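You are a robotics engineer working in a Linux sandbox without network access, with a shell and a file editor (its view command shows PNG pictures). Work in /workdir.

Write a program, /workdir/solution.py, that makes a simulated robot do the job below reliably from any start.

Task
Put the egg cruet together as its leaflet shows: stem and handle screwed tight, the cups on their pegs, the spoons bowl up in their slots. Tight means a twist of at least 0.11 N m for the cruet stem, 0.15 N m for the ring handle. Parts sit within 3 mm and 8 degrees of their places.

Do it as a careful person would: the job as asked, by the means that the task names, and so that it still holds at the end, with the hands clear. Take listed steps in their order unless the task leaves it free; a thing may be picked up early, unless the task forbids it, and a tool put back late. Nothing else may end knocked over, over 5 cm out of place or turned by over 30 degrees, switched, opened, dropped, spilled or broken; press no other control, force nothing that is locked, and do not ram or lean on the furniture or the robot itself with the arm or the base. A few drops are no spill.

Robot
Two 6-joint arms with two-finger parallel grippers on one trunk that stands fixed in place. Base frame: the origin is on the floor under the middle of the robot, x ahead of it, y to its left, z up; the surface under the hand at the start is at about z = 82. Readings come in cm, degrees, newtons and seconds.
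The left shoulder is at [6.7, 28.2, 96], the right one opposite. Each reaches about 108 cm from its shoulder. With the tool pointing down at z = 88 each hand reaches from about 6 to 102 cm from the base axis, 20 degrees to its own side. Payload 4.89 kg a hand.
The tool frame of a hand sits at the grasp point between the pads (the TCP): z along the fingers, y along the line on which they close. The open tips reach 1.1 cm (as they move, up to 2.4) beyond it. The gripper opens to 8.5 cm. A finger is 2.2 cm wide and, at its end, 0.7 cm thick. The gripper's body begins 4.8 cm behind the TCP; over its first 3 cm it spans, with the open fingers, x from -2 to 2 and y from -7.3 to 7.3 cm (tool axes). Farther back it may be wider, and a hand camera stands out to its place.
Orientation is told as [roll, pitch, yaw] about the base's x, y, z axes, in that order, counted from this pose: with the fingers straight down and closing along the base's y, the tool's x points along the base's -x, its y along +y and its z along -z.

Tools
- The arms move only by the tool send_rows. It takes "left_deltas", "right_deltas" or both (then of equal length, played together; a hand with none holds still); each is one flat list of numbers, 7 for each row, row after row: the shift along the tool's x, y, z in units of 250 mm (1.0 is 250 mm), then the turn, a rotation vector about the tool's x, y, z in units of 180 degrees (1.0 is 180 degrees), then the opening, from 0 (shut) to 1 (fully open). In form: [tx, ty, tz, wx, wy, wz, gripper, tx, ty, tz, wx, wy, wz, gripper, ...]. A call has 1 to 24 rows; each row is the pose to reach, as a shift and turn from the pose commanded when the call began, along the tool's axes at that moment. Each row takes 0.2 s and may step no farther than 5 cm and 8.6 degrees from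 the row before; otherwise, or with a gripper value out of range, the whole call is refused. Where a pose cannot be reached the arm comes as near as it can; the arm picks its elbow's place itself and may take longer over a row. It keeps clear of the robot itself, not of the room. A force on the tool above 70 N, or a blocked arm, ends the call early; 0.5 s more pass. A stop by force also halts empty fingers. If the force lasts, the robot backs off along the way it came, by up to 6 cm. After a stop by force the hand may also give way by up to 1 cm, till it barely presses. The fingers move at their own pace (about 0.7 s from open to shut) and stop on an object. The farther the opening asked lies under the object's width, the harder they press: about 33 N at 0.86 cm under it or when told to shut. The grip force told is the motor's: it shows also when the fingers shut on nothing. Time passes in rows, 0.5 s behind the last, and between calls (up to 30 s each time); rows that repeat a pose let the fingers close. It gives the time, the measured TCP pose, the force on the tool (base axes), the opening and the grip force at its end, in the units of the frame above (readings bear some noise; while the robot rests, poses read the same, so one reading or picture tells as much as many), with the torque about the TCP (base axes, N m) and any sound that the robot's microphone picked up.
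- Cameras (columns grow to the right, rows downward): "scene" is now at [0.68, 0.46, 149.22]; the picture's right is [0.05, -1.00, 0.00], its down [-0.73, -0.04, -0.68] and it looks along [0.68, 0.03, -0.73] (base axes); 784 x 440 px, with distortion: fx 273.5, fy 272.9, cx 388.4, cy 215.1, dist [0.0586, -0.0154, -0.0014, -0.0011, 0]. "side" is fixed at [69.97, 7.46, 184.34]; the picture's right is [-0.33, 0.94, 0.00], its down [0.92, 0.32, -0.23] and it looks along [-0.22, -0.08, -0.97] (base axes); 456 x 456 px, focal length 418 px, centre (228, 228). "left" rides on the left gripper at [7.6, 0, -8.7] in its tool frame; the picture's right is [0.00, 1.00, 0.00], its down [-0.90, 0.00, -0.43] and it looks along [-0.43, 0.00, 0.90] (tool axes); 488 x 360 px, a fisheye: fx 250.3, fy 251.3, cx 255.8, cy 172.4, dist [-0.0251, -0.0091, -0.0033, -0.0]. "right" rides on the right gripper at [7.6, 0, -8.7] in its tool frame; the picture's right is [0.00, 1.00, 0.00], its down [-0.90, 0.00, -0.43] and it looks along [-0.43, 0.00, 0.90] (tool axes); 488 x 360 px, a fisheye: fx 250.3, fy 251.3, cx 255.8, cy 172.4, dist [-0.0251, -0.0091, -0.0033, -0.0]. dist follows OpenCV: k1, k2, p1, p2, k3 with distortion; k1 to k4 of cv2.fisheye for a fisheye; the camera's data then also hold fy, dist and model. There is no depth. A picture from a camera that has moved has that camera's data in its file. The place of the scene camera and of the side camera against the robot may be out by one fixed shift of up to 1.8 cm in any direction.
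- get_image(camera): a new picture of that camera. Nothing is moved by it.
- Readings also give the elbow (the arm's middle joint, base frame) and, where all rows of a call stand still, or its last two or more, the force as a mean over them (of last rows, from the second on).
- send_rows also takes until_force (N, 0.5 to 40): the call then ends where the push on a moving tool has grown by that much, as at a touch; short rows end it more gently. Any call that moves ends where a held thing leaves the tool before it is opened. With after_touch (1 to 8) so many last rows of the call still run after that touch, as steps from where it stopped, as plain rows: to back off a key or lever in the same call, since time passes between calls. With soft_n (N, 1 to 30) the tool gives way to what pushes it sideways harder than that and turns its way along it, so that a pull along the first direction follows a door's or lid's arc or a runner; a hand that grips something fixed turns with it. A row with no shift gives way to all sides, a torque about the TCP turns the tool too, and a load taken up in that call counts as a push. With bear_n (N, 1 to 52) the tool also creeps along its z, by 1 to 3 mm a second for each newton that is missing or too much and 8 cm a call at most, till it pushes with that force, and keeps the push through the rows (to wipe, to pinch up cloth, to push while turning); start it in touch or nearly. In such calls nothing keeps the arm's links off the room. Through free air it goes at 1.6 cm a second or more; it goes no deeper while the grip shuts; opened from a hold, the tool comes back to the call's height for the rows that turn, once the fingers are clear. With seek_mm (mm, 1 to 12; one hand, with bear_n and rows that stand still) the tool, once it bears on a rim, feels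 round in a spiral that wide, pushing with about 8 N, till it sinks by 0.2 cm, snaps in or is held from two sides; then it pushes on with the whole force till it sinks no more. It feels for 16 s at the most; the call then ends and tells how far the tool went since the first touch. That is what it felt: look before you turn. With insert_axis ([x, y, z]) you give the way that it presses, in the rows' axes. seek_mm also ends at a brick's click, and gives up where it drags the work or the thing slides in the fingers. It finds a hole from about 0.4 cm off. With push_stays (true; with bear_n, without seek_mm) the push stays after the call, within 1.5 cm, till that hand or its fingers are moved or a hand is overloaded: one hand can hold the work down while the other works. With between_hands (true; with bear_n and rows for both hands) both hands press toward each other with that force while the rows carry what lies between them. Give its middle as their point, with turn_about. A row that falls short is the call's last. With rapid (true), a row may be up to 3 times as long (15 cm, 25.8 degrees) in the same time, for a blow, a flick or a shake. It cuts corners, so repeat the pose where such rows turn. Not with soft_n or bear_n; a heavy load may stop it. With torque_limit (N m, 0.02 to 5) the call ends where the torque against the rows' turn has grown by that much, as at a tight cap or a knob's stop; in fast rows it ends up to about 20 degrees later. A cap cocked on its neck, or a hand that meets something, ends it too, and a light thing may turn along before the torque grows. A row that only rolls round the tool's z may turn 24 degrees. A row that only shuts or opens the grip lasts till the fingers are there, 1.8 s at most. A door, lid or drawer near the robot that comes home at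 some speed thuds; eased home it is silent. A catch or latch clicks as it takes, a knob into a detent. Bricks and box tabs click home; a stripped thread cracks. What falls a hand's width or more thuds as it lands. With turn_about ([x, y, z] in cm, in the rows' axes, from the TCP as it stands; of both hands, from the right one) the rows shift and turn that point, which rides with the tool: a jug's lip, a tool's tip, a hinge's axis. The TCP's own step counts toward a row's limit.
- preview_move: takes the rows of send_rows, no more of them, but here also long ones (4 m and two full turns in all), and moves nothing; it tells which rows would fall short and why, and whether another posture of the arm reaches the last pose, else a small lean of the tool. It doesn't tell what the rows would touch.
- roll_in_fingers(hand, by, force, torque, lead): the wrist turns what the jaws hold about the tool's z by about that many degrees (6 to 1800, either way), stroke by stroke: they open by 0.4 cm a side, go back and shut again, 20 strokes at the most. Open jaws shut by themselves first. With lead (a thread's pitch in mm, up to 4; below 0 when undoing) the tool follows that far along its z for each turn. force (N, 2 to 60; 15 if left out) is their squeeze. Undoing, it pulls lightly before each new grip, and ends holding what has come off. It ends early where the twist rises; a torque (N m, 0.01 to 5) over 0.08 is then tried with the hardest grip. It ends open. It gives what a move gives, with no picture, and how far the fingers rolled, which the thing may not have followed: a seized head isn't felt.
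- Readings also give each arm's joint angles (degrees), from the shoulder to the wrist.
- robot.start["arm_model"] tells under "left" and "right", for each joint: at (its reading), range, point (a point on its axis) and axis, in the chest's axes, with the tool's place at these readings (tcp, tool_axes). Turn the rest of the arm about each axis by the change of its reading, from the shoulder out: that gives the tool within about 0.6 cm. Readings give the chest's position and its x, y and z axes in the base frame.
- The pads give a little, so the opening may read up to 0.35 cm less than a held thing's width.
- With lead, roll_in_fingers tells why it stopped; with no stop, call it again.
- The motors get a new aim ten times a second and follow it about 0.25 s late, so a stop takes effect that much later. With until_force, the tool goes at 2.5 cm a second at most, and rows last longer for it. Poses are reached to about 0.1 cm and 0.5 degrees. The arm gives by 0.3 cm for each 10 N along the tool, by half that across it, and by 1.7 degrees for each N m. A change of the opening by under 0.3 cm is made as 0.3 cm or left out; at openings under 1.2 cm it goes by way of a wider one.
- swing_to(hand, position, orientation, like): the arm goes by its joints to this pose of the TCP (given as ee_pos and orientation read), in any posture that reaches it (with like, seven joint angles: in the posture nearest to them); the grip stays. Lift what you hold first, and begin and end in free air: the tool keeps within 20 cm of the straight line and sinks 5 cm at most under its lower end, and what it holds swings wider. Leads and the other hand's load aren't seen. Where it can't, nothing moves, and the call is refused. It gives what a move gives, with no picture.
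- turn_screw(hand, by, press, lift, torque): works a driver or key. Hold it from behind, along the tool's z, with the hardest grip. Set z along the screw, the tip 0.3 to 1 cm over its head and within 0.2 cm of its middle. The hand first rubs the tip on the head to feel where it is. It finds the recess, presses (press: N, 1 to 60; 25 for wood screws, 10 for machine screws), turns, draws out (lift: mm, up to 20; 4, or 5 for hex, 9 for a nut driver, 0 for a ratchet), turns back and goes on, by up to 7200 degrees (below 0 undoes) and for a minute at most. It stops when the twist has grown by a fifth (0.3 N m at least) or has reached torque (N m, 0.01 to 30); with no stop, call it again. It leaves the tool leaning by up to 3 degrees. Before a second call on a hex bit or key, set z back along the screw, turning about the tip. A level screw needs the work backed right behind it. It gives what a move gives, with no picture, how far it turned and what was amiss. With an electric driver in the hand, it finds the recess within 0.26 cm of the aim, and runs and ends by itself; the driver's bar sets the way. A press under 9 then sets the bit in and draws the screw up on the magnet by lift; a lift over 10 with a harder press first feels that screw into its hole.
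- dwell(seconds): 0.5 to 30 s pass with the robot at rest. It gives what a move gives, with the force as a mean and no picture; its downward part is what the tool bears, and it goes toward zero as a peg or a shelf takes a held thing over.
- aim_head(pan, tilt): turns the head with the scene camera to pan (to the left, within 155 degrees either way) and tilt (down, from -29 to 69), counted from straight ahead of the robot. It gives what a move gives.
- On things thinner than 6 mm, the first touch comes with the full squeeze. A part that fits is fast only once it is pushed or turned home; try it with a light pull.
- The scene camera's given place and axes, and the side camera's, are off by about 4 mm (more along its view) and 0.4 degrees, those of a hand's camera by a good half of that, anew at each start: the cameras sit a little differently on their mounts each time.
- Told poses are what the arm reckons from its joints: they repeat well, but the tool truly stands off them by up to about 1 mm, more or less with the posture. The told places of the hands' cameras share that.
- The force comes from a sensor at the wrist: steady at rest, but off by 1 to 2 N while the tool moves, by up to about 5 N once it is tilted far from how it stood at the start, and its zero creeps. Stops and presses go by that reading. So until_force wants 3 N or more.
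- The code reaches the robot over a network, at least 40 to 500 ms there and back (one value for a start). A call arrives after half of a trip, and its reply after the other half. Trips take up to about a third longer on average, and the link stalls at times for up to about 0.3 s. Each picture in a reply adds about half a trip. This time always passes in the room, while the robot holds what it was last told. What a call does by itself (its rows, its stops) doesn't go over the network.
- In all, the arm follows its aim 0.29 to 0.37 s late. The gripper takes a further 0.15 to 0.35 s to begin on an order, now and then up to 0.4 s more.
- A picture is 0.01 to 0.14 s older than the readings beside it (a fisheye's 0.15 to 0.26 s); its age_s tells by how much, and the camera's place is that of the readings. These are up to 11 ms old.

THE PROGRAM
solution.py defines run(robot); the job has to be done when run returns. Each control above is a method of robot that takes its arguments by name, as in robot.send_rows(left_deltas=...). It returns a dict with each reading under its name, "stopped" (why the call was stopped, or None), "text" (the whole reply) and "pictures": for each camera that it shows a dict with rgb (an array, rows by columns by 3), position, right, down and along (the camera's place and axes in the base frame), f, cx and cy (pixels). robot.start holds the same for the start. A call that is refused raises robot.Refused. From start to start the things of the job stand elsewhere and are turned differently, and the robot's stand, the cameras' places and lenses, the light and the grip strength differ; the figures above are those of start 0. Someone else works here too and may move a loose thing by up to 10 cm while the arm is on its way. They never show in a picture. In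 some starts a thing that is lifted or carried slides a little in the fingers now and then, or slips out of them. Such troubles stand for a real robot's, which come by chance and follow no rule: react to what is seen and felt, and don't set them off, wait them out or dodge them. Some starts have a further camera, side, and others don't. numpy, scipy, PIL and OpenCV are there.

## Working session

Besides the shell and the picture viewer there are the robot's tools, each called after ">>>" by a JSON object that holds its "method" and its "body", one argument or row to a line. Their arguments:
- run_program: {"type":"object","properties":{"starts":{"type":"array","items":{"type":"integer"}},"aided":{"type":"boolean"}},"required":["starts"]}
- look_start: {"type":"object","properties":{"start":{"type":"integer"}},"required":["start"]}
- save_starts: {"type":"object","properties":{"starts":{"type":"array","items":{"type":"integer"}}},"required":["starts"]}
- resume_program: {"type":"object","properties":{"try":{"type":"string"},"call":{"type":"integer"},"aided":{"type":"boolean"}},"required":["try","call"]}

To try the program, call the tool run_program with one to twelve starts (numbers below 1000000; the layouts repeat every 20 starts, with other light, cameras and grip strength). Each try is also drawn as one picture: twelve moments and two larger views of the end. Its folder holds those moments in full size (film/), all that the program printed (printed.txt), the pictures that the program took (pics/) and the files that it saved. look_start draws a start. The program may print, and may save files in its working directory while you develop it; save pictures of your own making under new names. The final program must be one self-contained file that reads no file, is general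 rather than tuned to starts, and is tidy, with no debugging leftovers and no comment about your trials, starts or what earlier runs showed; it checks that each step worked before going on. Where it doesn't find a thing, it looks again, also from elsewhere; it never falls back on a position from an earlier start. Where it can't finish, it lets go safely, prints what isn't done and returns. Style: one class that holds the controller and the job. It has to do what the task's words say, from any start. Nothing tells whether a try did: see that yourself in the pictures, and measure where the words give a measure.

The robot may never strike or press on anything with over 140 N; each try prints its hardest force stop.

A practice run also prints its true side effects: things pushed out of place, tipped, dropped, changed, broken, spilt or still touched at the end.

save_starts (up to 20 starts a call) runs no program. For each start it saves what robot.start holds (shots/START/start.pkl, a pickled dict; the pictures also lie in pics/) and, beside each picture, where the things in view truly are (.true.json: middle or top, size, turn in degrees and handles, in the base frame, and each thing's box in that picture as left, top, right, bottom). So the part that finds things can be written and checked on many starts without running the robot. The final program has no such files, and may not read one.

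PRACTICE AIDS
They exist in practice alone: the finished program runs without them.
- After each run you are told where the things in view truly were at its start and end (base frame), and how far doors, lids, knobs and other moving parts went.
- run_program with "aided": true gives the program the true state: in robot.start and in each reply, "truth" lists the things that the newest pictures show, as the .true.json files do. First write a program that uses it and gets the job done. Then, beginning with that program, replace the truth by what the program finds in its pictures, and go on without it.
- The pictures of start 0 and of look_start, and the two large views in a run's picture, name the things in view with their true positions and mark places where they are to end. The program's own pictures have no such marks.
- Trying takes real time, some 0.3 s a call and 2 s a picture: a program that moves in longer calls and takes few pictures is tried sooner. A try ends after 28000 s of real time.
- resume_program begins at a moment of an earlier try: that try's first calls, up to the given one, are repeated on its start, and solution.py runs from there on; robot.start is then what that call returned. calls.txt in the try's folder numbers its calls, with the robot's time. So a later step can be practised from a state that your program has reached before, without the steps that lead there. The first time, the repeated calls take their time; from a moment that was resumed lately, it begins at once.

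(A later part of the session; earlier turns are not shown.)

```bash
cd /workdir/dev; sed -n 1,290p p6_job.py
```

```text
    # ------------------------------------------------------------ finding the parts

    def missing(self, kind):
        return kind.count - sum(part.kind is kind for part in self.parts)

    def seated(self, *kinds):
        return [part for part in self.parts if part.seat is not None and any(part.kind is kind for kind in kinds)]

    def forget(self, part):
        self.parts = [other for other in self.parts if other is not part]
        self.lost.insert(0, at_height(middle(part.kind, part.pose), TABLE + 2))

    def spot(self, x, y, z=3.0):
        """A point given from where the base stood at first: away from the robot, to its left, over the table."""
        return place(self.bench, np.array([x, y, z], float))

    def nearer_hand(self, point):
        return "left" if place(inverse(self.bench), point)[1] > 0 else "right"

    def scan(self, spots, distance):
        """Pictures of some spots from several sides, with the area that they cover."""
        hand = self.nearer_hand(spots[0])
        views = [view for i, spot in enumerate(spots)
                 for view in self.observe(hand, spot, distance, SIDE[hand] * (-1) ** i * np.array([-55, 0, 55]))]
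        return Record(views=views, centre=np.mean(spots, 0), half=np.ptp(spots, axis=0)[:2] / 2 + 0.5 * distance)

    def detect(self, area, kind, tilt):
        """Where a part may rest at this tilt in a scanned area, as (score, pose). A place that has misled counts for less."""
        if len(area.views) < 2 or not self.missing(kind):
            return []
        base, racked = self.base["right"][0], kind is SPOON and not tilt
        known = [place(part.pose, part.kind.look.skin) for part in self.parts]
        farthest, finds = 11.5 if kind is CUP else 9.0, []
        for on_base in (False, True)[:1 + (apart(area.centre, base) < 12 and not racked)]:
            views = without(area.views, known + [self.fixtures["base"]] * (not on_base))
            maps = plan_maps(views, area.centre, area.half)
            grid = np.dstack(np.broadcast_arrays(maps.xs[None], maps.ys[:, None], base[2]))
            x, y, _ = np.moveaxis(place(inverse(self.bench), grid), -1, 0)
            maps.barred = (x > farthest + 0.3) | (np.abs(y) > 48) | ((np.linalg.norm(grid - base, axis=2) < 9) != on_base)
            heights = (BASE_HEIGHT,) if on_base else (RACK_HEIGHT,) if racked else (0.0, BOARD_HEIGHT)
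            for pose in candidates(views, maps, kind, tilt, heights, self.missing(kind) + 11):
                point = middle(kind, pose)
                if place(inverse(self.bench), point)[0] < farthest:
                    bonus = 0.08 * (not colour_weight(kind, tilt)) - 0.03 * sum(apart(point, lost) < 2 for lost in self.lost)
                    finds.append((likeness(views, kind, pose) + bonus, pose))
        return finds

    def likeliest(self, area, kind):
        """The best find in an area, as a list of one or none."""
        finds = []
        for tilt in kind.tilts:
            finds = ranked(finds + self.detect(area, kind, tilt))[:1]
            if finds and finds[0][0] > SURE + 0.07:
                break
        return finds

    def taken(self, point):
        return any(apart(point, middle(part.kind, part.pose)) < 1.8 for part in self.parts)

    def note(self, kind, finds, enough):
        """Takes the best finds for the missing parts, as far as they score enough. Tells whether there was one."""
        count = len(self.parts)
        for score, pose in ranked(finds):
            if score >= enough and self.missing(kind) and not self.taken(middle(kind, pose)):
                self.parts.append(Record(kind=kind, pose=pose, seat=None, tight=False))
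        return len(self.parts) > count

    def examine(self, kind, doubts, enough):
        """Takes a close look at these places, one by one, while a part of this kind is missing. Returns the weak finds."""
        seen, weak = [], []
        for point in doubts:
            if self.missing(kind) and len(seen) < 4 and not self.taken(point) and all(apart(point, other) > 5 for other in seen):
                seen.append(point)
                area = self.scan([point], CLOSE)
                while self.note(kind, finds := self.likeliest(area, kind), SURE):
                    pass
                weak += finds
        self.note(kind, weak, enough)
        return weak

    def survey(self, spots, distance, kinds, enough):
        """Looks over some spots. Forgets loose parts that are gone from there and notes the missing ones that it finds.

        What lies, or is doubtful from afar, gets a close look. Returns the weak finds of the last kind.
        """
        area, weak = self.scan(spots, distance), []
        for part in list(self.parts):
            if part.seat is None and len(area.views) > 1 and min(apart(part.pose[0], spot) for spot in spots) < 7:
                if likeness(area.views, part.kind, refine(area.views, part.kind, part.pose, 0.4, (1.0, 0.3))[0]) < 0.22:
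                    self.forget(part)
        for kind in kinds:
            finds = self.detect(area, kind, 0)
            self.note(kind, finds, SURE)
            if kind is SPOON:
                self.note_rack()
            finds = [(score + 0.1, pose) for score, pose in finds if score > 0.36]
            finds += [find for tilt in kind.tilts[1:] for find in self.detect(area, kind, tilt) if find[0] > 0.28]
            weak = self.examine(kind, [middle(kind, pose) for _, pose in ranked(finds)], enough)
        return weak

    def note_rack(self):
        """Squares up the spoons that hang in their rack, and notes the rack round them."""
        spoons = [part for part in self.parts if part.kind is SPOON and part.seat is None and standing(part.pose)]
        if len(spoons) > 1:
            first, *_, last = sorted((at_height(part.pose[0], TABLE + RACK_HEIGHT) for part in spoons), key=lambda p: p[1])
            for part in spoons:
                part.pose = at_height(part.pose[0], first[2]), turn(Z, bearing(last - first))
            if not self.seated(SPOON):
                self.fixtures["rack"] = rack_round(first, last)

    def take_stock(self):
        """Looks over the board and the tray on the two sides of the base."""
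        self.survey([self.spot(-1, 21), self.spot(-1, 33)], 30, (PLATE, STEM, SPOON, COLLAR, HANDLE), FAINT)
        self.note_rack()
        self.survey([self.spot(-1, -21), self.spot(-1, -33)], 30, [CUP], FAINT)

    def hunt(self, kind):
        """Looks for a part where one was last seen, then all over the work place; in the end a weak find has to do."""
        count, weak = self.missing(kind), []
        areas = [[point] for point in self.lost[:2]]
        for x in (2, -18):
            for side in ((-1, 1) if kind is CUP else (1, -1)):
                areas += [[self.spot(x, side * y) for y in ys] for ys in ((20, 36), (4,))]
        for spots in areas:
            weak += self.survey(spots, 27, [kind], FAIR)
            if self.missing(kind) < count:
                return
        if not self.note(kind, ranked(weak)[:1], FAINT):
            raise Setback(f"a {kind.name} is not to be found")

    def inspect(self):
        """Measures the cruet anew, as it may have slid or turned, and forgets the parts that are not on their seats."""
        base = self.base[self.busy]
        hand = min(HANDS, key=lambda hand: apart(base[0], SHOULDER[hand]) - 4 * (hand == self.busy))
        base, seated = self.base[hand], self.seated(*STEPS)
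        bodies = [Record(**{**vars(part.kind.look.bodies[0]), "at": place(inverse(base), part.pose[0])})
                  for part in self.seated(STEM, CUP, PLATE)]
        views = self.observe(hand, base[0] + (5 if self.seated(PLATE) else 0) * Z, 26, [-75, 0, 75])
        pose = locate_base(views, shape(BASE.bodies + bodies), base)
        if not pose:
            raise Setback("the cruet is not to be seen")
        change = compose(pose, inverse(base))
        self.base = {hand: compose(change, self.base[hand]) for hand in HANDS}
        self.fixtures["base"] = place(pose, BASE.skin)
        top = max(part.kind.seat for part in seated) if seated else None
        for part in seated:
            part.pose = compose(change, part.pose)
            if part.kind.count > 1 or (part.kind.seat == top and not part.tight):
                if not (shown(views, part) or shown(self.scan([middle(part.kind, part.pose)], CLOSE).views, part)):
                    self.forget(part)

    # ------------------------------------------------------------ planning

    def strain(self, room, hand, pose, width, back, lift, bound=np.inf):
        """What speaks against working at a pose that is left backward or upward; infinite from the bound on."""
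        arm = posture(hand, pose)
        cost = ((angle_between(pose[1][:, 2], -Z) / 20) ** 2 + (arm.roll / 130) ** 4 + 0.5 * max(0.0, 4 - arm.spare)
                + 0.015 * apart(pose[0], SHOULDER[hand]) + 0.2 * (hand != self.busy))
        cost += 3 * sum(hand == other and apart(pose[0], point) < 2 and np.allclose(pose[1], axes, atol=0.35)
                        for other, (point, axes) in self.tried)
        gap = 1.2 if abs(arm.roll) < 170 else 0.0
        for near in (pose, backed(pose, back / 2), backed(pose, back), raised(pose, lift / 2), raised(pose, lift)):
            if cost + 3 * (1.2 - gap) >= bound or gap < 0.25:
                return np.inf
            gap = min(gap, self.clearance(room, hand, near, width))
        return cost + 3 * (1.2 - gap) if gap >= 0.25 else np.inf

    def plan(self, part, targets, steepest):
        """The easiest way to take a part and bring it to one of these targets (hand, seat, pose), or None."""
        kind, room = part.kind, self.room(part)
        best, bound, puts = None, 30.0, {}
        for grasp in grasps(kind, part.pose, steepest):
            width, back = grasp.pinch.opening, stand_off(kind, grasp.hold)
            pick = compose(part.pose, grasp.hold)
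            picks = {hand: grasp.cost + self.strain(room, hand, pick, width, back, self.lift(part), bound) for hand in HANDS}
            for hand, seat, target in targets:
                if picks[hand] < bound:
                    put = compose(target, grasp.hold)
                    key = hand, width, *np.round(put[0], 1), *np.round(put[1].ravel(), 2)
                    if key not in puts:
                        lift = 2.2 + (0 if seat is None else kind.entry)
                        above = lowest_tip(put, grasp.pinch.width) > TABLE + 0.05
                        puts[key] = self.strain(room, hand, put, width, back, lift, bound) if above else np.inf
                    if picks[hand] + puts[key] < bound:
                        bound = picks[hand] + puts[key]
                        best = Record(hand=hand, part=part, grasp=grasp, seat=seat, target=target, cost=bound)
        return best

    def lift(self, part):
        """How far a part has to be lifted to be free."""
        sunk = part.seat is not None or (part.kind.pegged and standing(part.pose))
        return 2.2 + (max(part.kind.entry, 1.2) if sunk else 0)

    def seats(self, kind, only=None):
        """The free places on the cruet for this kind of part, or only this one, as targets."""
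        free = set(range(kind.count)).difference(part.seat for part in self.seated(kind))
        targets = []
        for hand, base in self.base.items():
            for seat in free if only is None else [only]:
                out = heading(60 * seat + 30 * (kind is SPOON))
                point = kind.seat * Z + out * (PEG_CIRCLE if kind is CUP else SLOT_CIRCLE if kind is SPOON else 0)
                spins = [bearing(out) - 90] if kind is SPOON else range(30, 390, 60 if kind is PLATE else 15)
                targets += [(hand, seat, compose(base, (point, turn(Z, spin)))) for spin in spins]
        return targets

    def free_spot(self, part):
        """A place on the bare table in front of the base."""
        room = self.room(part)
        return max((self.spot(-20, y, 0) for y in (0, -8, 8, -16, 16)),
                   key=lambda spot: min(room.query(spot)[0], 10.0) - 0.01 * abs(spot[1]))

    def stands(self, part):
        """Targets on the bare table, upright."""
        spot = self.free_spot(part)
        return [(hand, None, resting(part.kind, spot, turn(Z, yaw))) for hand in HANDS for yaw in range(0, 360, 15)]

    def beds(self, part, onward):
        """Targets on the bare table, lying so that the part is easily brought on to these others from there."""
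        spot, pose = self.free_spot(part), part.pose
        found = []
        for yaw in range(0, 360, 30):
            part.pose = resting(part.kind, spot, tipped(yaw, part.kind.tilts[1]))
            plan = self.plan(part, onward, 65)
            if plan:
                found.append((plan.cost, part.pose))
        part.pose = pose
        least = min((cost for cost, _ in found), default=0)
        return [(hand, None, bed) for cost, bed in found if cost < least + 1.5 for hand in HANDS]

    def choose(self, part):
        """A plan that brings a loose part to its seat or a stage nearer to it, or None."""
        kind, seats = part.kind, self.seats(part.kind)
        onward = seats if kind is SPOON else self.stands(part)
        if standing(part.pose):
            plan = self.plan(part, seats, 32)
        else:
            plan = self.plan(part, onward, 65)
        if (not plan or plan.cost > 17) and apart(middle(kind, part.pose), self.free_spot(part)) > 3:
            if not standing(part.pose):
                plan = self.plan(part, self.beds(part, onward), 50) or plan
            elif kind is not SPOON:
                plan = plan or self.plan(part, onward, 50)
        return plan

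    def make_way(self, spoon):
        """A plan that passes a seated spoon on to a farther slot, to free one that this spoon can be brought to."""
        for other in self.seated(SPOON):
            plan = self.plan(other, self.seats(SPOON), 32)
            if plan:
                pose, other.pose = other.pose, plan.target
                helps = self.plan(spoon, self.seats(SPOON, other.seat), 32 if standing(spoon.pose) else 65)
                other.pose = pose
                if helps:
                    return plan
        return None

    def fetch(self, kind):
        """Brings one more part of this kind to its seat, or a stage nearer to it."""
        loose = sorted((part for part in self.parts if part.kind is kind and part.seat is None),
                       key=lambda part: (not standing(part.pose), abs(part.pose[0][1] - self.bench[0][1])))
        if not loose:
            return self.hunt(kind)
        plan = next(filter(None, map(self.choose, loose)), None) or (kind is SPOON and self.make_way(loose[0]))
        return self.carry(plan) if plan else self.rake(loose[0])

    # ------------------------------------------------------------ handling the parts

    def confirm(self, views, part, reach):
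        """The pose at which these views show a part; a loose one is forgotten if they do not show it."""
        kind = part.kind
        point, axes = refine(views, kind, part.pose, reach)[0] if views else part.pose
        if not views or likeness(views, kind, (point, axes)) < 0.25 or likeness(views[-1:], kind, (point, axes)) < 0.15:
            if part.seat is None:
                self.forget(part)
            raise Setback(f"the {kind.name} is not where it was")
        if kind is SPOON and standing(part.pose):
            return at_height(point, part.pose[0][2]), part.pose[1]
        floors = (BASE_HEIGHT,) if apart(point, self.base["right"][0]) < 9 else (0.0, BOARD_HEIGHT)
        gap = min(TABLE + np.array(floors) - place((point, axes), kind.look.skin)[:, 2].min(), key=abs)
        return point + Z * gap * (abs(gap) < 0.45), axes

    def plan_rake(self, part):
        """The best stroke that draws a part into the open: (hand, the tool's pose at its start, the shift), or None."""
        room, skin, centre = self.room(part), place(part.pose, part.kind.look.skin), middle(part.kind, part.pose)
        best, bound = None, np.inf
        for way in map(heading, range(0, 360, 15)):
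            gaps = [room.query(skin + way * length)[0].min() for length in np.linspace(0, RAKE, 10)]
            if min(gaps[1:]) < min(gaps[0] - 0.05, 0.3):
                continue
```

```bash
cd /workdir/dev; sed -n 291,550p p6_job.py
```

```text
            freedom = 2 * min(room.query(centre + RAKE * way + 6 * Z)[0], 8.0) + 2 * min(gaps[-1], 2.0)
            hook = centre + way * (((skin - centre) @ way).min() - 1.4)
            for hand in HANDS:
                for yaw in bearing(self.bench[1][:, 0]) + np.array([0, -25, 25, -50, 50]):
                    if part.kind is HANDLE:
                        hook = place(part.pose, HANDLE.look.bodies[1].at) - 0.3 * heading(yaw)
                    axes = pointing(yaw, 30 if part.kind is HANDLE else 18)
                    start = at_height(hook, skin[:, 2].min() + 0.2) - axes @ [1.1, 0, tip_reach(0)], axes
                    cost = max(self.strain(room, hand, (start[0] + way * length, axes), 0.0, 4, 0, bound + freedom)
                               for length in (0, RAKE / 2, RAKE)) - freedom
                    if cost < bound:
                        best, bound = (hand, start, RAKE * way), cost
        return best

    def rake(self, part):
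        """Draws a part that cannot be gripped where it lies into the open, with the tips of the shut fingers."""
        kind = part.kind
        part.pose = self.confirm(self.scan([middle(kind, part.pose)], CLOSE).views, part, 0.5)
        stroke = None if kind.pegged and standing(part.pose) else self.plan_rake(part)
        if stroke:
            hand, start, way = stroke
            self.travel(hand, backed(start, 4), 0.1)
            self.move(hand, start, step=0.4, until_force=4)
            self.move(hand, (self.aim[hand][0] + way, start[1]), step=0.4, until_force=7)
            self.move(hand, backed(self.aim[hand], 4), step=1.5)
        self.forget(part)
        if not stroke:
            raise Setback(f"no way to take the {kind.name}")
        self.examine(kind, [middle(kind, part.pose) + way], FAINT)

    def carry(self, plan):
        """Takes a part, sets it down as planned and looks whether it stays there."""
        hand, part = plan.hand, plan.part
        self.tried.append((hand, compose(part.pose, plan.grasp.hold)))
        self.take(plan)
        self.lower(plan)
        self.grip(hand, plan.grasp.pinch.opening)
        self.held, self.tried = None, []
        part.pose, part.seat = plan.target, plan.seat
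        self.move(hand, backed(self.aim[hand], stand_off(part.kind, plan.hold)), step=2.5)
        if part.seat is None:
            self.confirm([self.look(hand)], part, 0.3)
        elif not shown([self.look(hand)], part):
            self.inspect()

    def approach(self, hand, part, grasp):
        """Measures a part from two sides and puts the open fingers round it."""
        kind, opening = part.kind, grasp.pinch.opening
        pose = compose(part.pose, grasp.hold)
        yaw, back = lean_and_yaw(hand, pose)[1], stand_off(kind, grasp.hold)
        aside = yaw - np.copysign(70, yaw - lean_and_yaw(hand, self.aim[hand])[1])
        views = self.observe(hand, place(part.pose, Z * grasp.pinch.height), CLOSE, [aside])
        self.travel(hand, backed(pose, back), opening)
        part.pose = self.confirm(views + [self.look(hand)], part, 0.5)
        pose = compose(part.pose, hold_of(kind, part.pose, grasp))
        if self.move(hand, backed(pose, back - 0.8), pose, step=0.5, until_force=5):
            if np.linalg.norm(self.pose(hand)[0] - pose[0]) > 0.4:
                self.move(hand, backed(pose, back))
                self.forget(part)
                raise Setback(f"the fingers met something at the {kind.name}")

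    def take(self, plan):
        """Grips a part and lifts it free. The plan's hold is then the tool's pose in the part's frame."""
        hand, part, pinch = plan.hand, plan.part, plan.grasp.pinch
        self.approach(hand, part, plan.grasp)
        width = self.grip(hand, 0.0)
        if abs(width - pinch.width) > 0.35:
            self.grip(hand, pinch.opening)
            self.move(hand, backed(self.aim[hand], stand_off(part.kind, plan.grasp.hold)), step=2.5)
            self.forget(part)
            raise Setback(f"the fingers missed the {part.kind.name}")
        point, axes = compose(inverse(part.pose), self.pose(hand))
        plan.hold = point + axes[:, 1] * ((Z * pinch.height - point) @ axes[:, 1]), axes
        self.held, lift, part.seat = plan, self.lift(part), None
        self.move(hand, raised(self.aim[hand], lift), step=1.5)
        if self.width(hand) < width - 0.3:
            self.grip(hand, 0.0)
            self.check_hold(self.look(hand), plan)
            self.move(hand, raised(compose(part.pose, plan.hold), lift), step=1.5)

    def check_hold(self, view, plan):
        """Corrects the hold by the hand's picture: the part may have slid down or swivelled between the pads."""
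        kind, pinch, tool = plan.part.kind, plan.grasp.pinch, self.pose(plan.hand)
        if not self.holds(plan):
            raise Setback(f"the {kind.name} has left the fingers")
        point, axes = compose(tool, inverse(plan.hold))
        play = [(tool[1][:, 1], 4), (np.cross(tool[1][:, 1], Z), 8)] if kind is SPOON else [(tool[1][:, 1], 2)]
        found = []
        for slid in np.arange(0.0, 2.1 if self.width(plan.hand) > pinch.width - 0.4 else 5.1, 0.5):
            swivels = [swing(axis, angle, axes[:, 2] * pinch.height + slid * Z) for axis, angle in play]
            found.append(fit([view], kind.look, (point - slid * Z, axes), [shift(Z, 0.25), *swivels]))
        pose, score = max(found, key=lambda candidate: candidate[1])
        if score < found[0][1] + 0.08:
            pose = found[0][0]
        slid = point[2] - pose[0][2]
        if kind is SPOON or slid > 0.3:
            plan.hold = compose(inverse(pose if kind is SPOON else (point - slid * Z, axes)), tool)

    def holds(self, plan):
        return self.width(plan.hand) > 0.2

    def slot_seen(self, view, target, aside):
        """A spoon's target as this view shows the plate, shifted across the slot toward the camera."""
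        point, axes = target
        out = axes[:, 1]
        plate = point - SLOT_CIRCLE * out + (PLATE.seat - SPOON.seat) * Z, turn(Z, bearing(out))
        seen, score = fit([view], PLATE.look, plate, [shift(X, 0.3), shift(Y, 0.3), swing(Z, 3)])
        if score > 0.25:
            point = at_height(place(seen, SLOT_CIRCLE * X), point[2])
        return point + out * aside * np.sign((view.position - point) @ out), axes

    def lower(self, plan):
        """Brings the held part down onto its target. Where it stands on a rim, it feels round or tries beside it."""
        hand, kind = plan.hand, plan.part.kind
        entry = 0.0 if plan.seat is None else kind.entry
        slotted = kind is SPOON and entry > 0
        self.travel(hand, raised(compose(plan.target, plan.hold), entry + 2.2), held=plan.part, hold=plan.hold)
        heights = np.r_[np.arange(entry + 0.3, entry - 0.45, -0.16), np.arange(entry - 0.5, 0.5, -0.55),
                        np.arange(min(0.5, entry - 0.5), -0.5 if entry else -1.2, -0.16)]
        for aside in SLOT_TRIES if slotted else (0.0, 0.0):
            view = self.look(hand)
            self.check_hold(view, plan)
            point, axes = compose(self.slot_seen(view, plan.target, aside) if slotted else plan.target, plan.hold)
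            within = 0.05 if slotted or kind is PLATE else 0.09
            over = self.steer(hand, (point + (entry + 0.45) * Z, axes), inverse(plan.hold)[0], within if entry else np.inf)
            point = at_height(over, point[2])
            self.play(hand, [(point + height * Z, axes) for height in heights], until_force=4)
            home = point[2] + (min(0.6, entry / 2) if entry else np.inf)
            if self.pose(hand)[0][2] > home and not slotted:
                self.play(hand, [self.aim[hand]] * 2, bear_n=8, seek_mm=4, insert_axis=(-axes[2]).tolist())
            if self.pose(hand)[0][2] <= home:
                return
            self.move(hand, (point + (entry + 1.5) * Z, axes))
        raise Setback(f"the {kind.name} does not go onto its seat")

    def twist(self, hand, count):
        return np.mean([self.call("dwell", seconds=0.5)[f"{hand}_ft_torque"][2] for _ in range(count)])

    def screw(self, part):
        """Turns a seated part in half turns till it is snug, then in small steps till it has its twist.

        The hand presses down meanwhile, so that the loose base stays put, and centres itself anew after each stroke.
        """
        kind, pinch, room = part.kind, part.kind.pinches[0], self.room(part)
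        hold = hold_of(kind, part.pose, Record(pinch=pinch, spin=0, lean=0))
        point, back = compose(part.pose, hold)[0], stand_off(kind, hold)
        hand = min(HANDS, key=lambda hand: self.strain(
            room, hand, (point, pointing(posture(hand, (point, DOWN)).pan)), pinch.opening, back, 0))
        point = at_height(self.base[hand][0], point[2])
        last = posture(hand, (point, DOWN)).pan - 90
        yaw = last + (110 + wrap(bearing(part.pose[1][:, 0]) - last - 110, 180) if kind.period else 180)
        wide = 1.3 + 2 * np.abs(kind.look.skin[:, 0]).max()
        self.travel(hand, (point + back * Z, pointing(yaw)), wide)
        if self.move(hand, (point, pointing(yaw)), step=0.5, until_force=5):
            raise Setback(f"the fingers met something at the {kind.name}")
        zero, snug = self.twist(hand, 4), 0
        for _ in range(18):
            if abs(self.grip(hand, 0.0) - pinch.width) > 0.45:
                break
            first = self.pose(hand)[0]
            while yaw > last + (-50 if snug else 3) and not part.tight:
                here = self.aim[hand][0]
                if snug:
                    self.play(hand, [(here, pointing(yaw - 3.0))], bear_n=12)
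                    twist = self.reading(hand, "ft_torque")[2] - zero
                    part.tight = twist > kind.twist - 0.04 and self.twist(hand, 3) - zero > kind.twist - 0.02
                    snug -= twist < 0.06
                else:
                    steps = np.linspace(yaw, last, int(np.ceil((yaw - last) / 7.6)) + 1)[1:25]
                    snug = 8 * self.play(hand, [(here, pointing(step)) for step in steps], bear_n=8, torque_limit=0.1)
                yaw = lean_and_yaw(hand, self.aim[hand])[1]
                part.pose = part.pose[0], turn(Z, yaw)
            point = at_height((first + self.pose(hand)[0]) / 2, point[2])
            self.grip(hand, wide)
            if part.tight:
                part.pose = raised(part.pose, -0.35)
                self.move(hand, raised(self.aim[hand], back), step=2.5)
                return
            self.play(hand, [(point, pointing(yaw + step)) for step in np.r_[0:181:22.5, 180]])
            yaw += 180
        raise Setback(f"the {kind.name} does not come tight")

    # ------------------------------------------------------------ the job

    def undone(self):
        """The kinds of parts that are not yet as the leaflet shows, in its order."""
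        return [kind for kind in STEPS if sum(part.tight or not kind.twist for part in self.seated(kind)) < kind.count]

    def advance(self, kind):
        if len(self.seated(kind)) < kind.count:
            self.fetch(kind)
            if not self.undone():
                self.inspect()
        else:
            self.screw(self.seated(kind)[0])
            self.inspect()

    def set_aside(self, plan):
        """Lowers the held part to the bare table: as it stood or lay before, a spoon nearly flat."""
        part, pinch, room = plan.part, plan.grasp.pinch, self.room(plan.part)
        tips = (60, -60) if part.kind is SPOON and standing(part.pose) else (0,)
        spot = self.free_spot(part)
        targets = [resting(part.kind, spot, turn(Z, yaw) @ part.pose[1] @ turn(plan.hold[1][:, 1], tip))
                   for yaw in range(0, 360, 30) for tip in tips]
        plan.seat = None
        plan.target = min(targets, key=lambda target: self.strain(room, plan.hand, compose(target, plan.hold), pinch.opening, 4, 2))
        self.lower(plan)

    def recover(self):
        """Frees the hand after a setback, and looks the cruet over if the hand was at work on it."""
        hand, plan = self.busy, self.held
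        at_cruet = apart(self.aim[hand][0], self.base[hand][0]) < 11
        if plan:
            if self.holds(plan):
                self.set_aside(plan)
            part, self.held = plan.part, None
            part.pose = compose(self.pose(hand), inverse(plan.hold))
            if plan.seat is not None and apart(part.pose[0], plan.target[0]) < 1.0:
                part.pose, part.seat = plan.target, plan.seat
            else:
                self.forget(part)
        if self.opening[hand] == 0.0:
            self.grip(hand, self.width(hand) + 1.5)
        self.move(hand, backed(self.aim[hand], 5.0), step=1.0, until_force=10)
        if at_cruet:
            self.inspect()

    def assemble(self):
        """Works through the leaflet, going on after setbacks as long as there is hope."""
        setbacks, troubled, stocked = 0, False, False
        for _ in range(90):
            try:
                if len(self.base) < len(HANDS):
                    self.find_base()
                elif troubled:
                    self.recover()
                elif setbacks >= 12 or not self.undone():
                    self.park(self.busy)
                    break
                elif not stocked:
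                    stocked = True
                    self.take_stock()
                else:
                    self.advance(self.undone()[0])
                troubled = False
            except Setback as setback:
                print("Setback:", setback)
                setbacks, troubled = setbacks + 1, not troubled or self.held is not None
                if setbacks > 15:
                    break
        left = ", ".join(kind.name for kind in self.undone())
        print(f"Not done: {left}." if left else "The cruet is put together.")


def run(robot):
    Cruet(robot).assemble()
```

```bash
cd /workdir/dev; cat L; ls ../runs | tail -15; ./L 021_120 330 560 '.' 230 | tail -130
```

```text
#!/usr/bin/env python3
"""L run t0 t1 [regex keep] [width]: condensed log"""
import sys,re
run=sys.argv[1]; t0=float(sys.argv[2]); t1=float(sys.argv[3]); keep=sys.argv[4] if len(sys.argv)>4 else '.'; W=int(sys.argv[5]) if len(sys.argv)>5 else 150
run=run if 'start' in run else run.replace('_','_start')
t=0
for l in open(f'/workdir/runs/{run}/log.txt'):
    l=l.strip(); m=re.search(r' t=([\d.]+)',l)
    if m: t=float(m[1])
    if not t0<=t<=t1 or 'ways' in l: continue
    if re.match(r'> (take|approach|lower|carry|plan) ',l): l=re.sub(r'(@<[^>]*>).*',r'\1',l)
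    l=re.sub(r'(bite|width|opening)=\S+ ','',l); l=re.sub(r' spins=(range\([^)]*\)|\[[^\]]*\])','',l); l=re.sub(r'hold=<[^>]*> ','',l)
    l=re.sub(r'STOP stopped in row (\d+) \(\w+ hand\): the (\w+).*',r'STOP\1 \2',l); l=re.sub(r", 'insert_axis[^}]*",'',l)
    l=re.sub(r'\s+',' ',l.replace(', ',' ').replace("'",'')).replace('[ ','[').replace(' ]',']').replace('-0. ','0 ').replace('0. ','0 ').replace(' z[0 0 1.]','')
    if re.search(keep,l): print(l[:W])
020_start119
020_start120
020_start121
021_start107
021_start110
021_start112
021_start113
021_start114
021_start115
021_start116
021_start117
021_start118
021_start119
021_start120
021_start121
. view 48 right
. t=422.9 r n=11 [60.7 -34.28 92.16] [-0.1 0.2 -30.1] F [0.8 -0.2 0.7] Tz 0.01 w 5.6
. view 49 right
. fit [view48,view49] <[60.7 -34.4 83.04] x[1. 0 0.]> moved [-0.02 -0.09 -0.04] score 0.78 [0.82 0.75]
. likeness 0.78 last 0.73
. TRUE confirm cup true-model [0.1 0 0.05] tilt 0/0 yaw -89.0/0
. t=426.4 r n=10 {until_force: 5} [60.69 -34.38 87.38] [-0.1 0.2 -30.0] F [0.5 -0.1 0.4] Tz 0.01 w 5.6
. t=428.1 r n=1 [60.69 -34.39 87.38] [-0.1 0.2 -30.0] F [0.4 0.4 0.4] Tz 0.02 w 4.16
. t=429.7 r n=3 [60.68 -34.39 89.59] [-0.1 0.2 -30.0] F [0.8 -0.1 -0.8] Tz -0.01 w 4.16
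> lower t=430 {hand=right part=cup@<[60.7 -34.4 82.95] x[1. 0 0.]>
. t=434.9 r n=20 [61.44 4.48 90.96] [0.0 0.1 45.9] F [0.2 0.2 0.3] Tz 0.02 w 4.16
. view 50 right
. TRUE hold0 cup true-model [0.05 0.01 0.07] tilt 0/0 yaw -13.0/76
. fit [view50] <[61.46 4.51 86.51] x[0.24 0.97 0.]> moved [0.01 0.01 -0.02] score 0.85 [0.85]
. fit [view50] <[61.51 4.57 86.38] z[-0.01 -0.02 1.] x[0.24 0.97 0.02]> moved [0.07 0.07 0.35] score 0.59 [0.59]
. fit [view50] <[61.62 4.67 85.18] z[-0.03 -0.04 1.] x[0.24 0.97 0.04]> moved [0.17 0.18 -0.35] score 0.02 [0.02]
. fit [view50] <[61.36 4.41 84.68] z[0.02 0.01 1.] x[0.24 0.97 -0.02]> moved [-0.09 -0.09 -0.35] score 0.10 [0.1]
. fit [view50] <[61.64 4.69 84.32] z[-0.03 -0.04 1.] x[0.24 0.97 0.04]> moved [0.19 0.2 -0.21] score 0.22 [0.22]
> steer t=435 right <[61.4 4.5 89.28] z[0 0 -1.] x[-0.7 -0.72 0.]> [-0.03 0.01 4.43] 0.09
. t=437.0 r n=3 [61.4 4.48 89.25] [0.0 0.1 45.9] F [0.4 0.3 0.6] Tz 0.02 w 4.16
= [61.4 4.5 89.28]
. t=438.6 r n=12 {until_force: 4} [61.41 4.49 89.08] [0.0 0.1 45.9] F [0.0 0.3 1.2] Tz 0.03 w 4.16 STOP4 force
. t=456.2 r n=2 {bear_n: 8 seek_mm: 4} [61.37 4.48 89.08] [-0.3 0.1 45.0] F [0.5 -2.6 8.1] Tz 0.0 w 4.16
. TEXT the right tool went since the first touch: [-0.03 -0.01 0.0]
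. t=457.6 r n=2 [61.29 4.58 89.97] [0.0 0.3 45.9] F [0.4 0.6 -1.1] Tz 0.0 w 4.16
. view 51 right
. TRUE hold0 cup true-model [0.11 0.01 0.06] tilt 0/0 yaw -13.0/76
. fit [view51] <[61.32 4.62 85.52] z[-0.01 -0.01 1.] x[0.24 0.97 0.01]> moved [0.03 0.03 -0.02] score 0.84 [0.84]
. fit [view51] <[61.39 4.69 85.39] z[-0.02 -0.02 1.] x[0.24 0.97 0.03]> moved [0.1 0.11 0.35] score 0.58 [0.58]
. fit [view51] <[61.46 4.76 84.38] z[-0.03 -0.04 1.] x[0.24 0.97 0.04]> moved [0.17 0.18 -0.16] score 0.05 [0.05]
. fit [view51] <[61.47 4.78 83.69] z[-0.03 -0.04 1.] x[0.24 0.97 0.04]> moved [0.19 0.19 -0.35] score 0.16 [0.16]
. fit [view51] <[61.33 4.63 83.45] z[0 -0.01 1.] x[0.24 0.97 0.01]> moved [0.04 0.04 -0.09] score 0.21 [0.21]
> steer t=458 right <[61.4 4.5 89.28] z[0 0 -1.] x[-0.7 -0.72 0.]> [-0.03 0.01 4.43] 0.09
. t=459.6 r n=3 [61.28 4.59 89.1] [-0.1 0.3 45.9] F [-0.5 -0.2 4.1] Tz 0.02 w 4.16
. t=461.6 r n=5 [61.39 4.55 89.08] [0.0 0.2 45.9] F [0.0 1.2 3.0] Tz 0.02 w 4.16
= [61.51 4.43 89.28]
. t=463.1 r n=12 {until_force: 4} [61.4 4.56 89.08] [0.0 0.3 45.9] F [0.5 0.1 0.7] Tz 0.0 w 4.16 STOP3 force
. t=479.6 r n=2 {bear_n: 8 seek_mm: 4} [61.73 5.24 87.82] [1.0 -0.8 46.0] F [0.5 0.0 1.6] Tz 0.02 w 4.16 STOP stopped in row 2 (right hand): it sank and bears again or is held from two sides; the commanded pose is now the measured
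. TEXT the right tool went since the first touch: [0.35 0.68 -1.26]
. t=481.4 r n=1 [61.73 5.24 87.82] [1.0 -0.8 46.0] F [0.2 0.0 0.6] Tz 0.01 w 5.64
. t=483.0 r n=3 [61.71 5.09 92.46] [1.0 -0.8 46.0] F [0.6 0.1 0.1] Tz 0.0 w 5.64
. view 52 right
. shown cup 2 [0.08]
. TRUE shown cup true-model [0.39 0.9 0.] tilt 0/0 yaw -12.0/76
> inspect t=483
. t=489.1 r n=23 [60.6 1.16 98.17] [0.0 0.0 -74.9] F [0.6 -0.2 0.6] Tz 0.03 w 8.52
. view 53 right
. t=492.8 r n=11 [57.91 -2.33 98.17] [0.1 -0.2 -0.1] F [0.7 0.2 -0.1] Tz 0.01 w 8.52
. view 54 right
. t=496.5 r n=11 [60.58 -5.75 98.2] [0.1 -0.1 75.1] F [0.5 0.4 0.0] Tz 0.0 w 8.52
. view 55 right
. fit [view53,view54,view55] <[61.05 -1.33 83.4] x[1. 0 0.]> moved [0.02 0.06 0.] score 0.61 [0.67 0.58 0.57]
. fit [view53,view54,view55] <[61.09 -1.37 83.31] x[0.81 -0.58 0.]> moved [0.03 -0.04 -0.09] score 0.63 [0.63 0.67 0.58]
. shown cup 4 [0.14 0.06 0.13]
. TRUE shown cup true-model [0.91 -1.82 -0.] tilt 0/0 yaw -62.0/24
. t=500.7 r n=4 [54.59 -4.62 94.43] [0.1 -0.1 54.8] F [0.7 0.3 0.8] Tz 0.01 w 8.52
. view 56 right
. t=504.0 r n=9 [54.32 -4.19 94.45] [0.0 0.0 0.0] F [0.4 -0.4 0.2] Tz 0.02 w 8.52
. view 57 right
. t=507.3 r n=9 [53.53 -2.32 98.01] [0.1 -0.2 -55.1] F [0.7 -0.3 -0.2] Tz 0.0 w 8.52
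. view 58 right
. shown cup 4 [0.07 -0.01 0.21]
. TRUE shown cup true-model [0.91 -1.82 -0.] tilt 0/0 yaw -62.0/24
> forget t=507 cup@<[54.89 -4.18 83.4] x[0.91 0.41 0.]>
. shown cup 2 [0.92 0.7 0.57]
. TRUE shown cup true-model [0.05 0 -0.] tilt 0/0 yaw -12.0/69
. shown cup 3 [0.75 0.86 0.7]
. TRUE shown cup true-model [0.04 -0.04 -0.] tilt 0/0 yaw -107.0/-21
. shown cup 5 [0.62 0.79 0.74]
. TRUE shown cup true-model [0.08 0.04 -0.] tilt 0/0 yaw -166.0/-81
. shown cup 0 [0.81 0.77 0.79]
. TRUE shown cup true-model [-0.01 0.03 -0.] tilt 0/0 yaw 178.0/-6
. base moved [-0.43 0.92 0.] turned -6.5 None
> fetch t=507 cup
> carry t=507 {hand=right part=cup@<[63.09 -40.52 81.92] x[1. 0 0.]>
> take t=507 {hand=right part=cup@<[63.09 -40.52 81.92] x[1. 0 0.]>
> approach t=507 right cup@<[63.09 -40.52 81.92] x[1. 0 0.]>
. t=511.5 r n=10 [63.03 -40.02 94.36] [-0.1 0.1 -85.1] F [0.0 0.3 0.0] Tz 0.01 w 8.52
. view 59 right
. t=515.2 r n=11 [63.11 -40.59 91.01] [-0.1 0.2 -15.3] F [-0.2 0.2 0.5] Tz 0.03 w 5.64
. view 60 right
. fit [view59,view60] <[63.01 -40.45 82.08] x[1. 0 0.]> moved [-0.08 0.07 0.15] score 0.78 [0.72 0.84]
. likeness 0.76 last 0.79
. TRUE confirm cup true-model [0.09 -0.05 0.] tilt 0/0 yaw -68.0/0
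. t=518.6 r n=10 {until_force: 5} [63.03 -40.48 86.45] [-0.1 0.2 -15.3] F [-0.1 0.0 0.7] Tz 0.02 w 5.64
. t=521.1 r n=1 [63.03 -40.48 86.47] [-0.2 0.2 -15.2] F [0.2 -0.2 0.1] Tz 0.02 w 4.16
. t=522.6 r n=3 [62.97 -40.46 88.67] [-0.1 0.2 -15.2] F [0.1 0.2 -0.4] Tz 0.0 w 4.16
> lower t=523 {hand=right part=cup@<[63.01 -40.45 82.] x[1. 0 0.]>
. t=527.0 r n=16 [54.95 -4.06 92.17] [0.1 -0.2 -35.9] F [-2.1 -0.6 24.9] Tz -0.05 w 4.08
!! lower Setback the right hand fell short
!! carry Setback the right hand fell short
!! fetch Setback the right hand fell short
> recover t=527
> set_aside t=527 {hand=right part=cup@<[63.01 -40.45 82.] x[1. 0 0.]> grasp={pinch={height=4.00} spin=345 lean=0 slant=0.00 cost=0.00} seat=4 target=<[54.89 -4.18 83.4] x[0.94 -0.35 0.]> cost=3.02 hold=<[0.03 -0.01 4.47] z[0 0 -1
> lower t=527 {hand=right part=cup@<[63.01 -40.45 82.] x[1. 0 0.]>
. t=530.5 r n=12 [41.45 -2.7 87.65] [0.0 0.7 44.9] F [0.5 0.3 -0.2] Tz -0.01 w 3.93
!! lower Setback the right hand fell short
!! set_aside Setback the right hand fell short
!! recover Setback the right hand fell short
> recover t=530
> set_aside t=530 {hand=right part=cup@<[63.01 -40.45 82.] x[1. 0 0.]> grasp={pinch={height=4.00} spin=345 lean=0 slant=0.00 cost=0.00} seat=None target=<[41.46 -2.55 82.] x[0.5 0.87 0.]> cost=3.02 hold=<[0.03 -0.01 4.47] z[0 0 -1
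> lower t=530 {hand=right part=cup@<[63.01 -40.45 82.] x[1. 0 0.]>
. t=532.0 r n=2 [41.49 -2.52 88.65] [0.0 0.0 44.9] F [0.0 0.1 -0.6] Tz -0.01 w 3.93
. view 61 right
. TRUE hold0 cup true-model [0.23 0.13 1.42] tilt 15/0 yaw 8.0/60
. fit [view61] <[41.33 -2.66 84.03] z[0.03 0.03 1.] x[0.5 0.87 -0.04]> moved [-0.14 -0.14 -0.15] score 0.09 [0.09]
. fit [view61] <[41.32 -2.67 84.03] z[0.03 0.03 1.] x[0.5 0.87 -0.04]> moved [-0.16 -0.16 0.35] score 0.09 [0.09]
. fit [view61] <[41.63 -2.36 83.43] z[-0.03 -0.04 1.] x[0.5 0.87 0.05]> moved [0.16 0.16 0.25] score 0.05 [0.05]
. fit [view61] <[41.28 -2.71 82.47] z[0.03 0.03 1.] x[0.5 0.87 -0.04]> moved [-0.19 -0.19 -0.21] score 0.16 [0.16]
. fit [view61] <[41.27 -2.72 82.5] z[0.03 0.03 1.] x[0.5 0.87 -0.04]> moved [-0.21 -0.21 0.32] score 0.16 [0.16]
> steer t=532 right <[41.48 -2.53 86.92] z[0 0 -1.] x[-0.71 -0.7 0.]> [0.01 0.01 4.47] inf
. t=534.0 r n=3 [41.48 -2.55 86.94] [-0.1 0.0 44.9] F [-0.1 0.0 0.3] Tz 0.02 w 3.93
= [41.48 -2.53 86.92]
. t=537.0 r n=10 {until_force: 4} [41.42 -2.53 85.35] [0.0 0.0 44.9] F [-0.1 0.1 0.3] Tz 0.02 w 3.93
> forget t=537 cup@<[41.4 -2.53 80.88] x[0.5 0.87 0.]>
. t=538.6 r n=1 [41.43 -2.53 85.35] [-0.1 0.0 44.9] F [0.6 -0.2 0.5] Tz 0.01 w 5.43
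. t=541.6 r n=5 {until_force: 10} [41.42 -2.48 90.33] [0.0 0.0 44.9] F [0.2 0.1 -0.7] Tz 0.0 w 5.43
> fetch t=542 cup
> hunt t=542 cup
> survey t=542 [[41.4 -2.54 84.]] 27 [cup] 0.47
. t=545.8 r n=15 [41.9 -60.02 111.81] [0.3 -0.1 -0.1] F [0.0 0.9 -0.2] Tz 0.01 w 5.43
. t=549.8 l n=15 [39.05 0.49 99.82] [-0.2 0.2 -54.7] F [0.0 0.1 -0.2] Tz 0.01 w 8.48
. view 62 left
. t=553.0 l n=9 [37.48 -2.78 99.82] [0.1 0.2 0.3] F [1.1 0.1 -0.2] Tz 0.02 w 8.48
. view 63 left
. t=556.3 l n=9 [39.15 -6.05 99.87] [0.1 0.5 55.6] F [0.7 -0.5 0.0] Tz 0.01 w 8.48
. view 64 left
. found 0.88 off 0.16 cup@<[42.18 -1.7 81.9] x[1. 0 0.]>
. next cup 0.32 off 0.95 <[53.31 -6.33 82.05] x[1. 0 0.]>
> examine t=556 cup [[42.18 -1.7 84.5],[41.92 -1.91 85.36],[50.61 7.22 83.26],[52.78 -5.15 84.41],[50.75 6.2 83.76],[49.58 7.97 85.08],..9] 0.47
```

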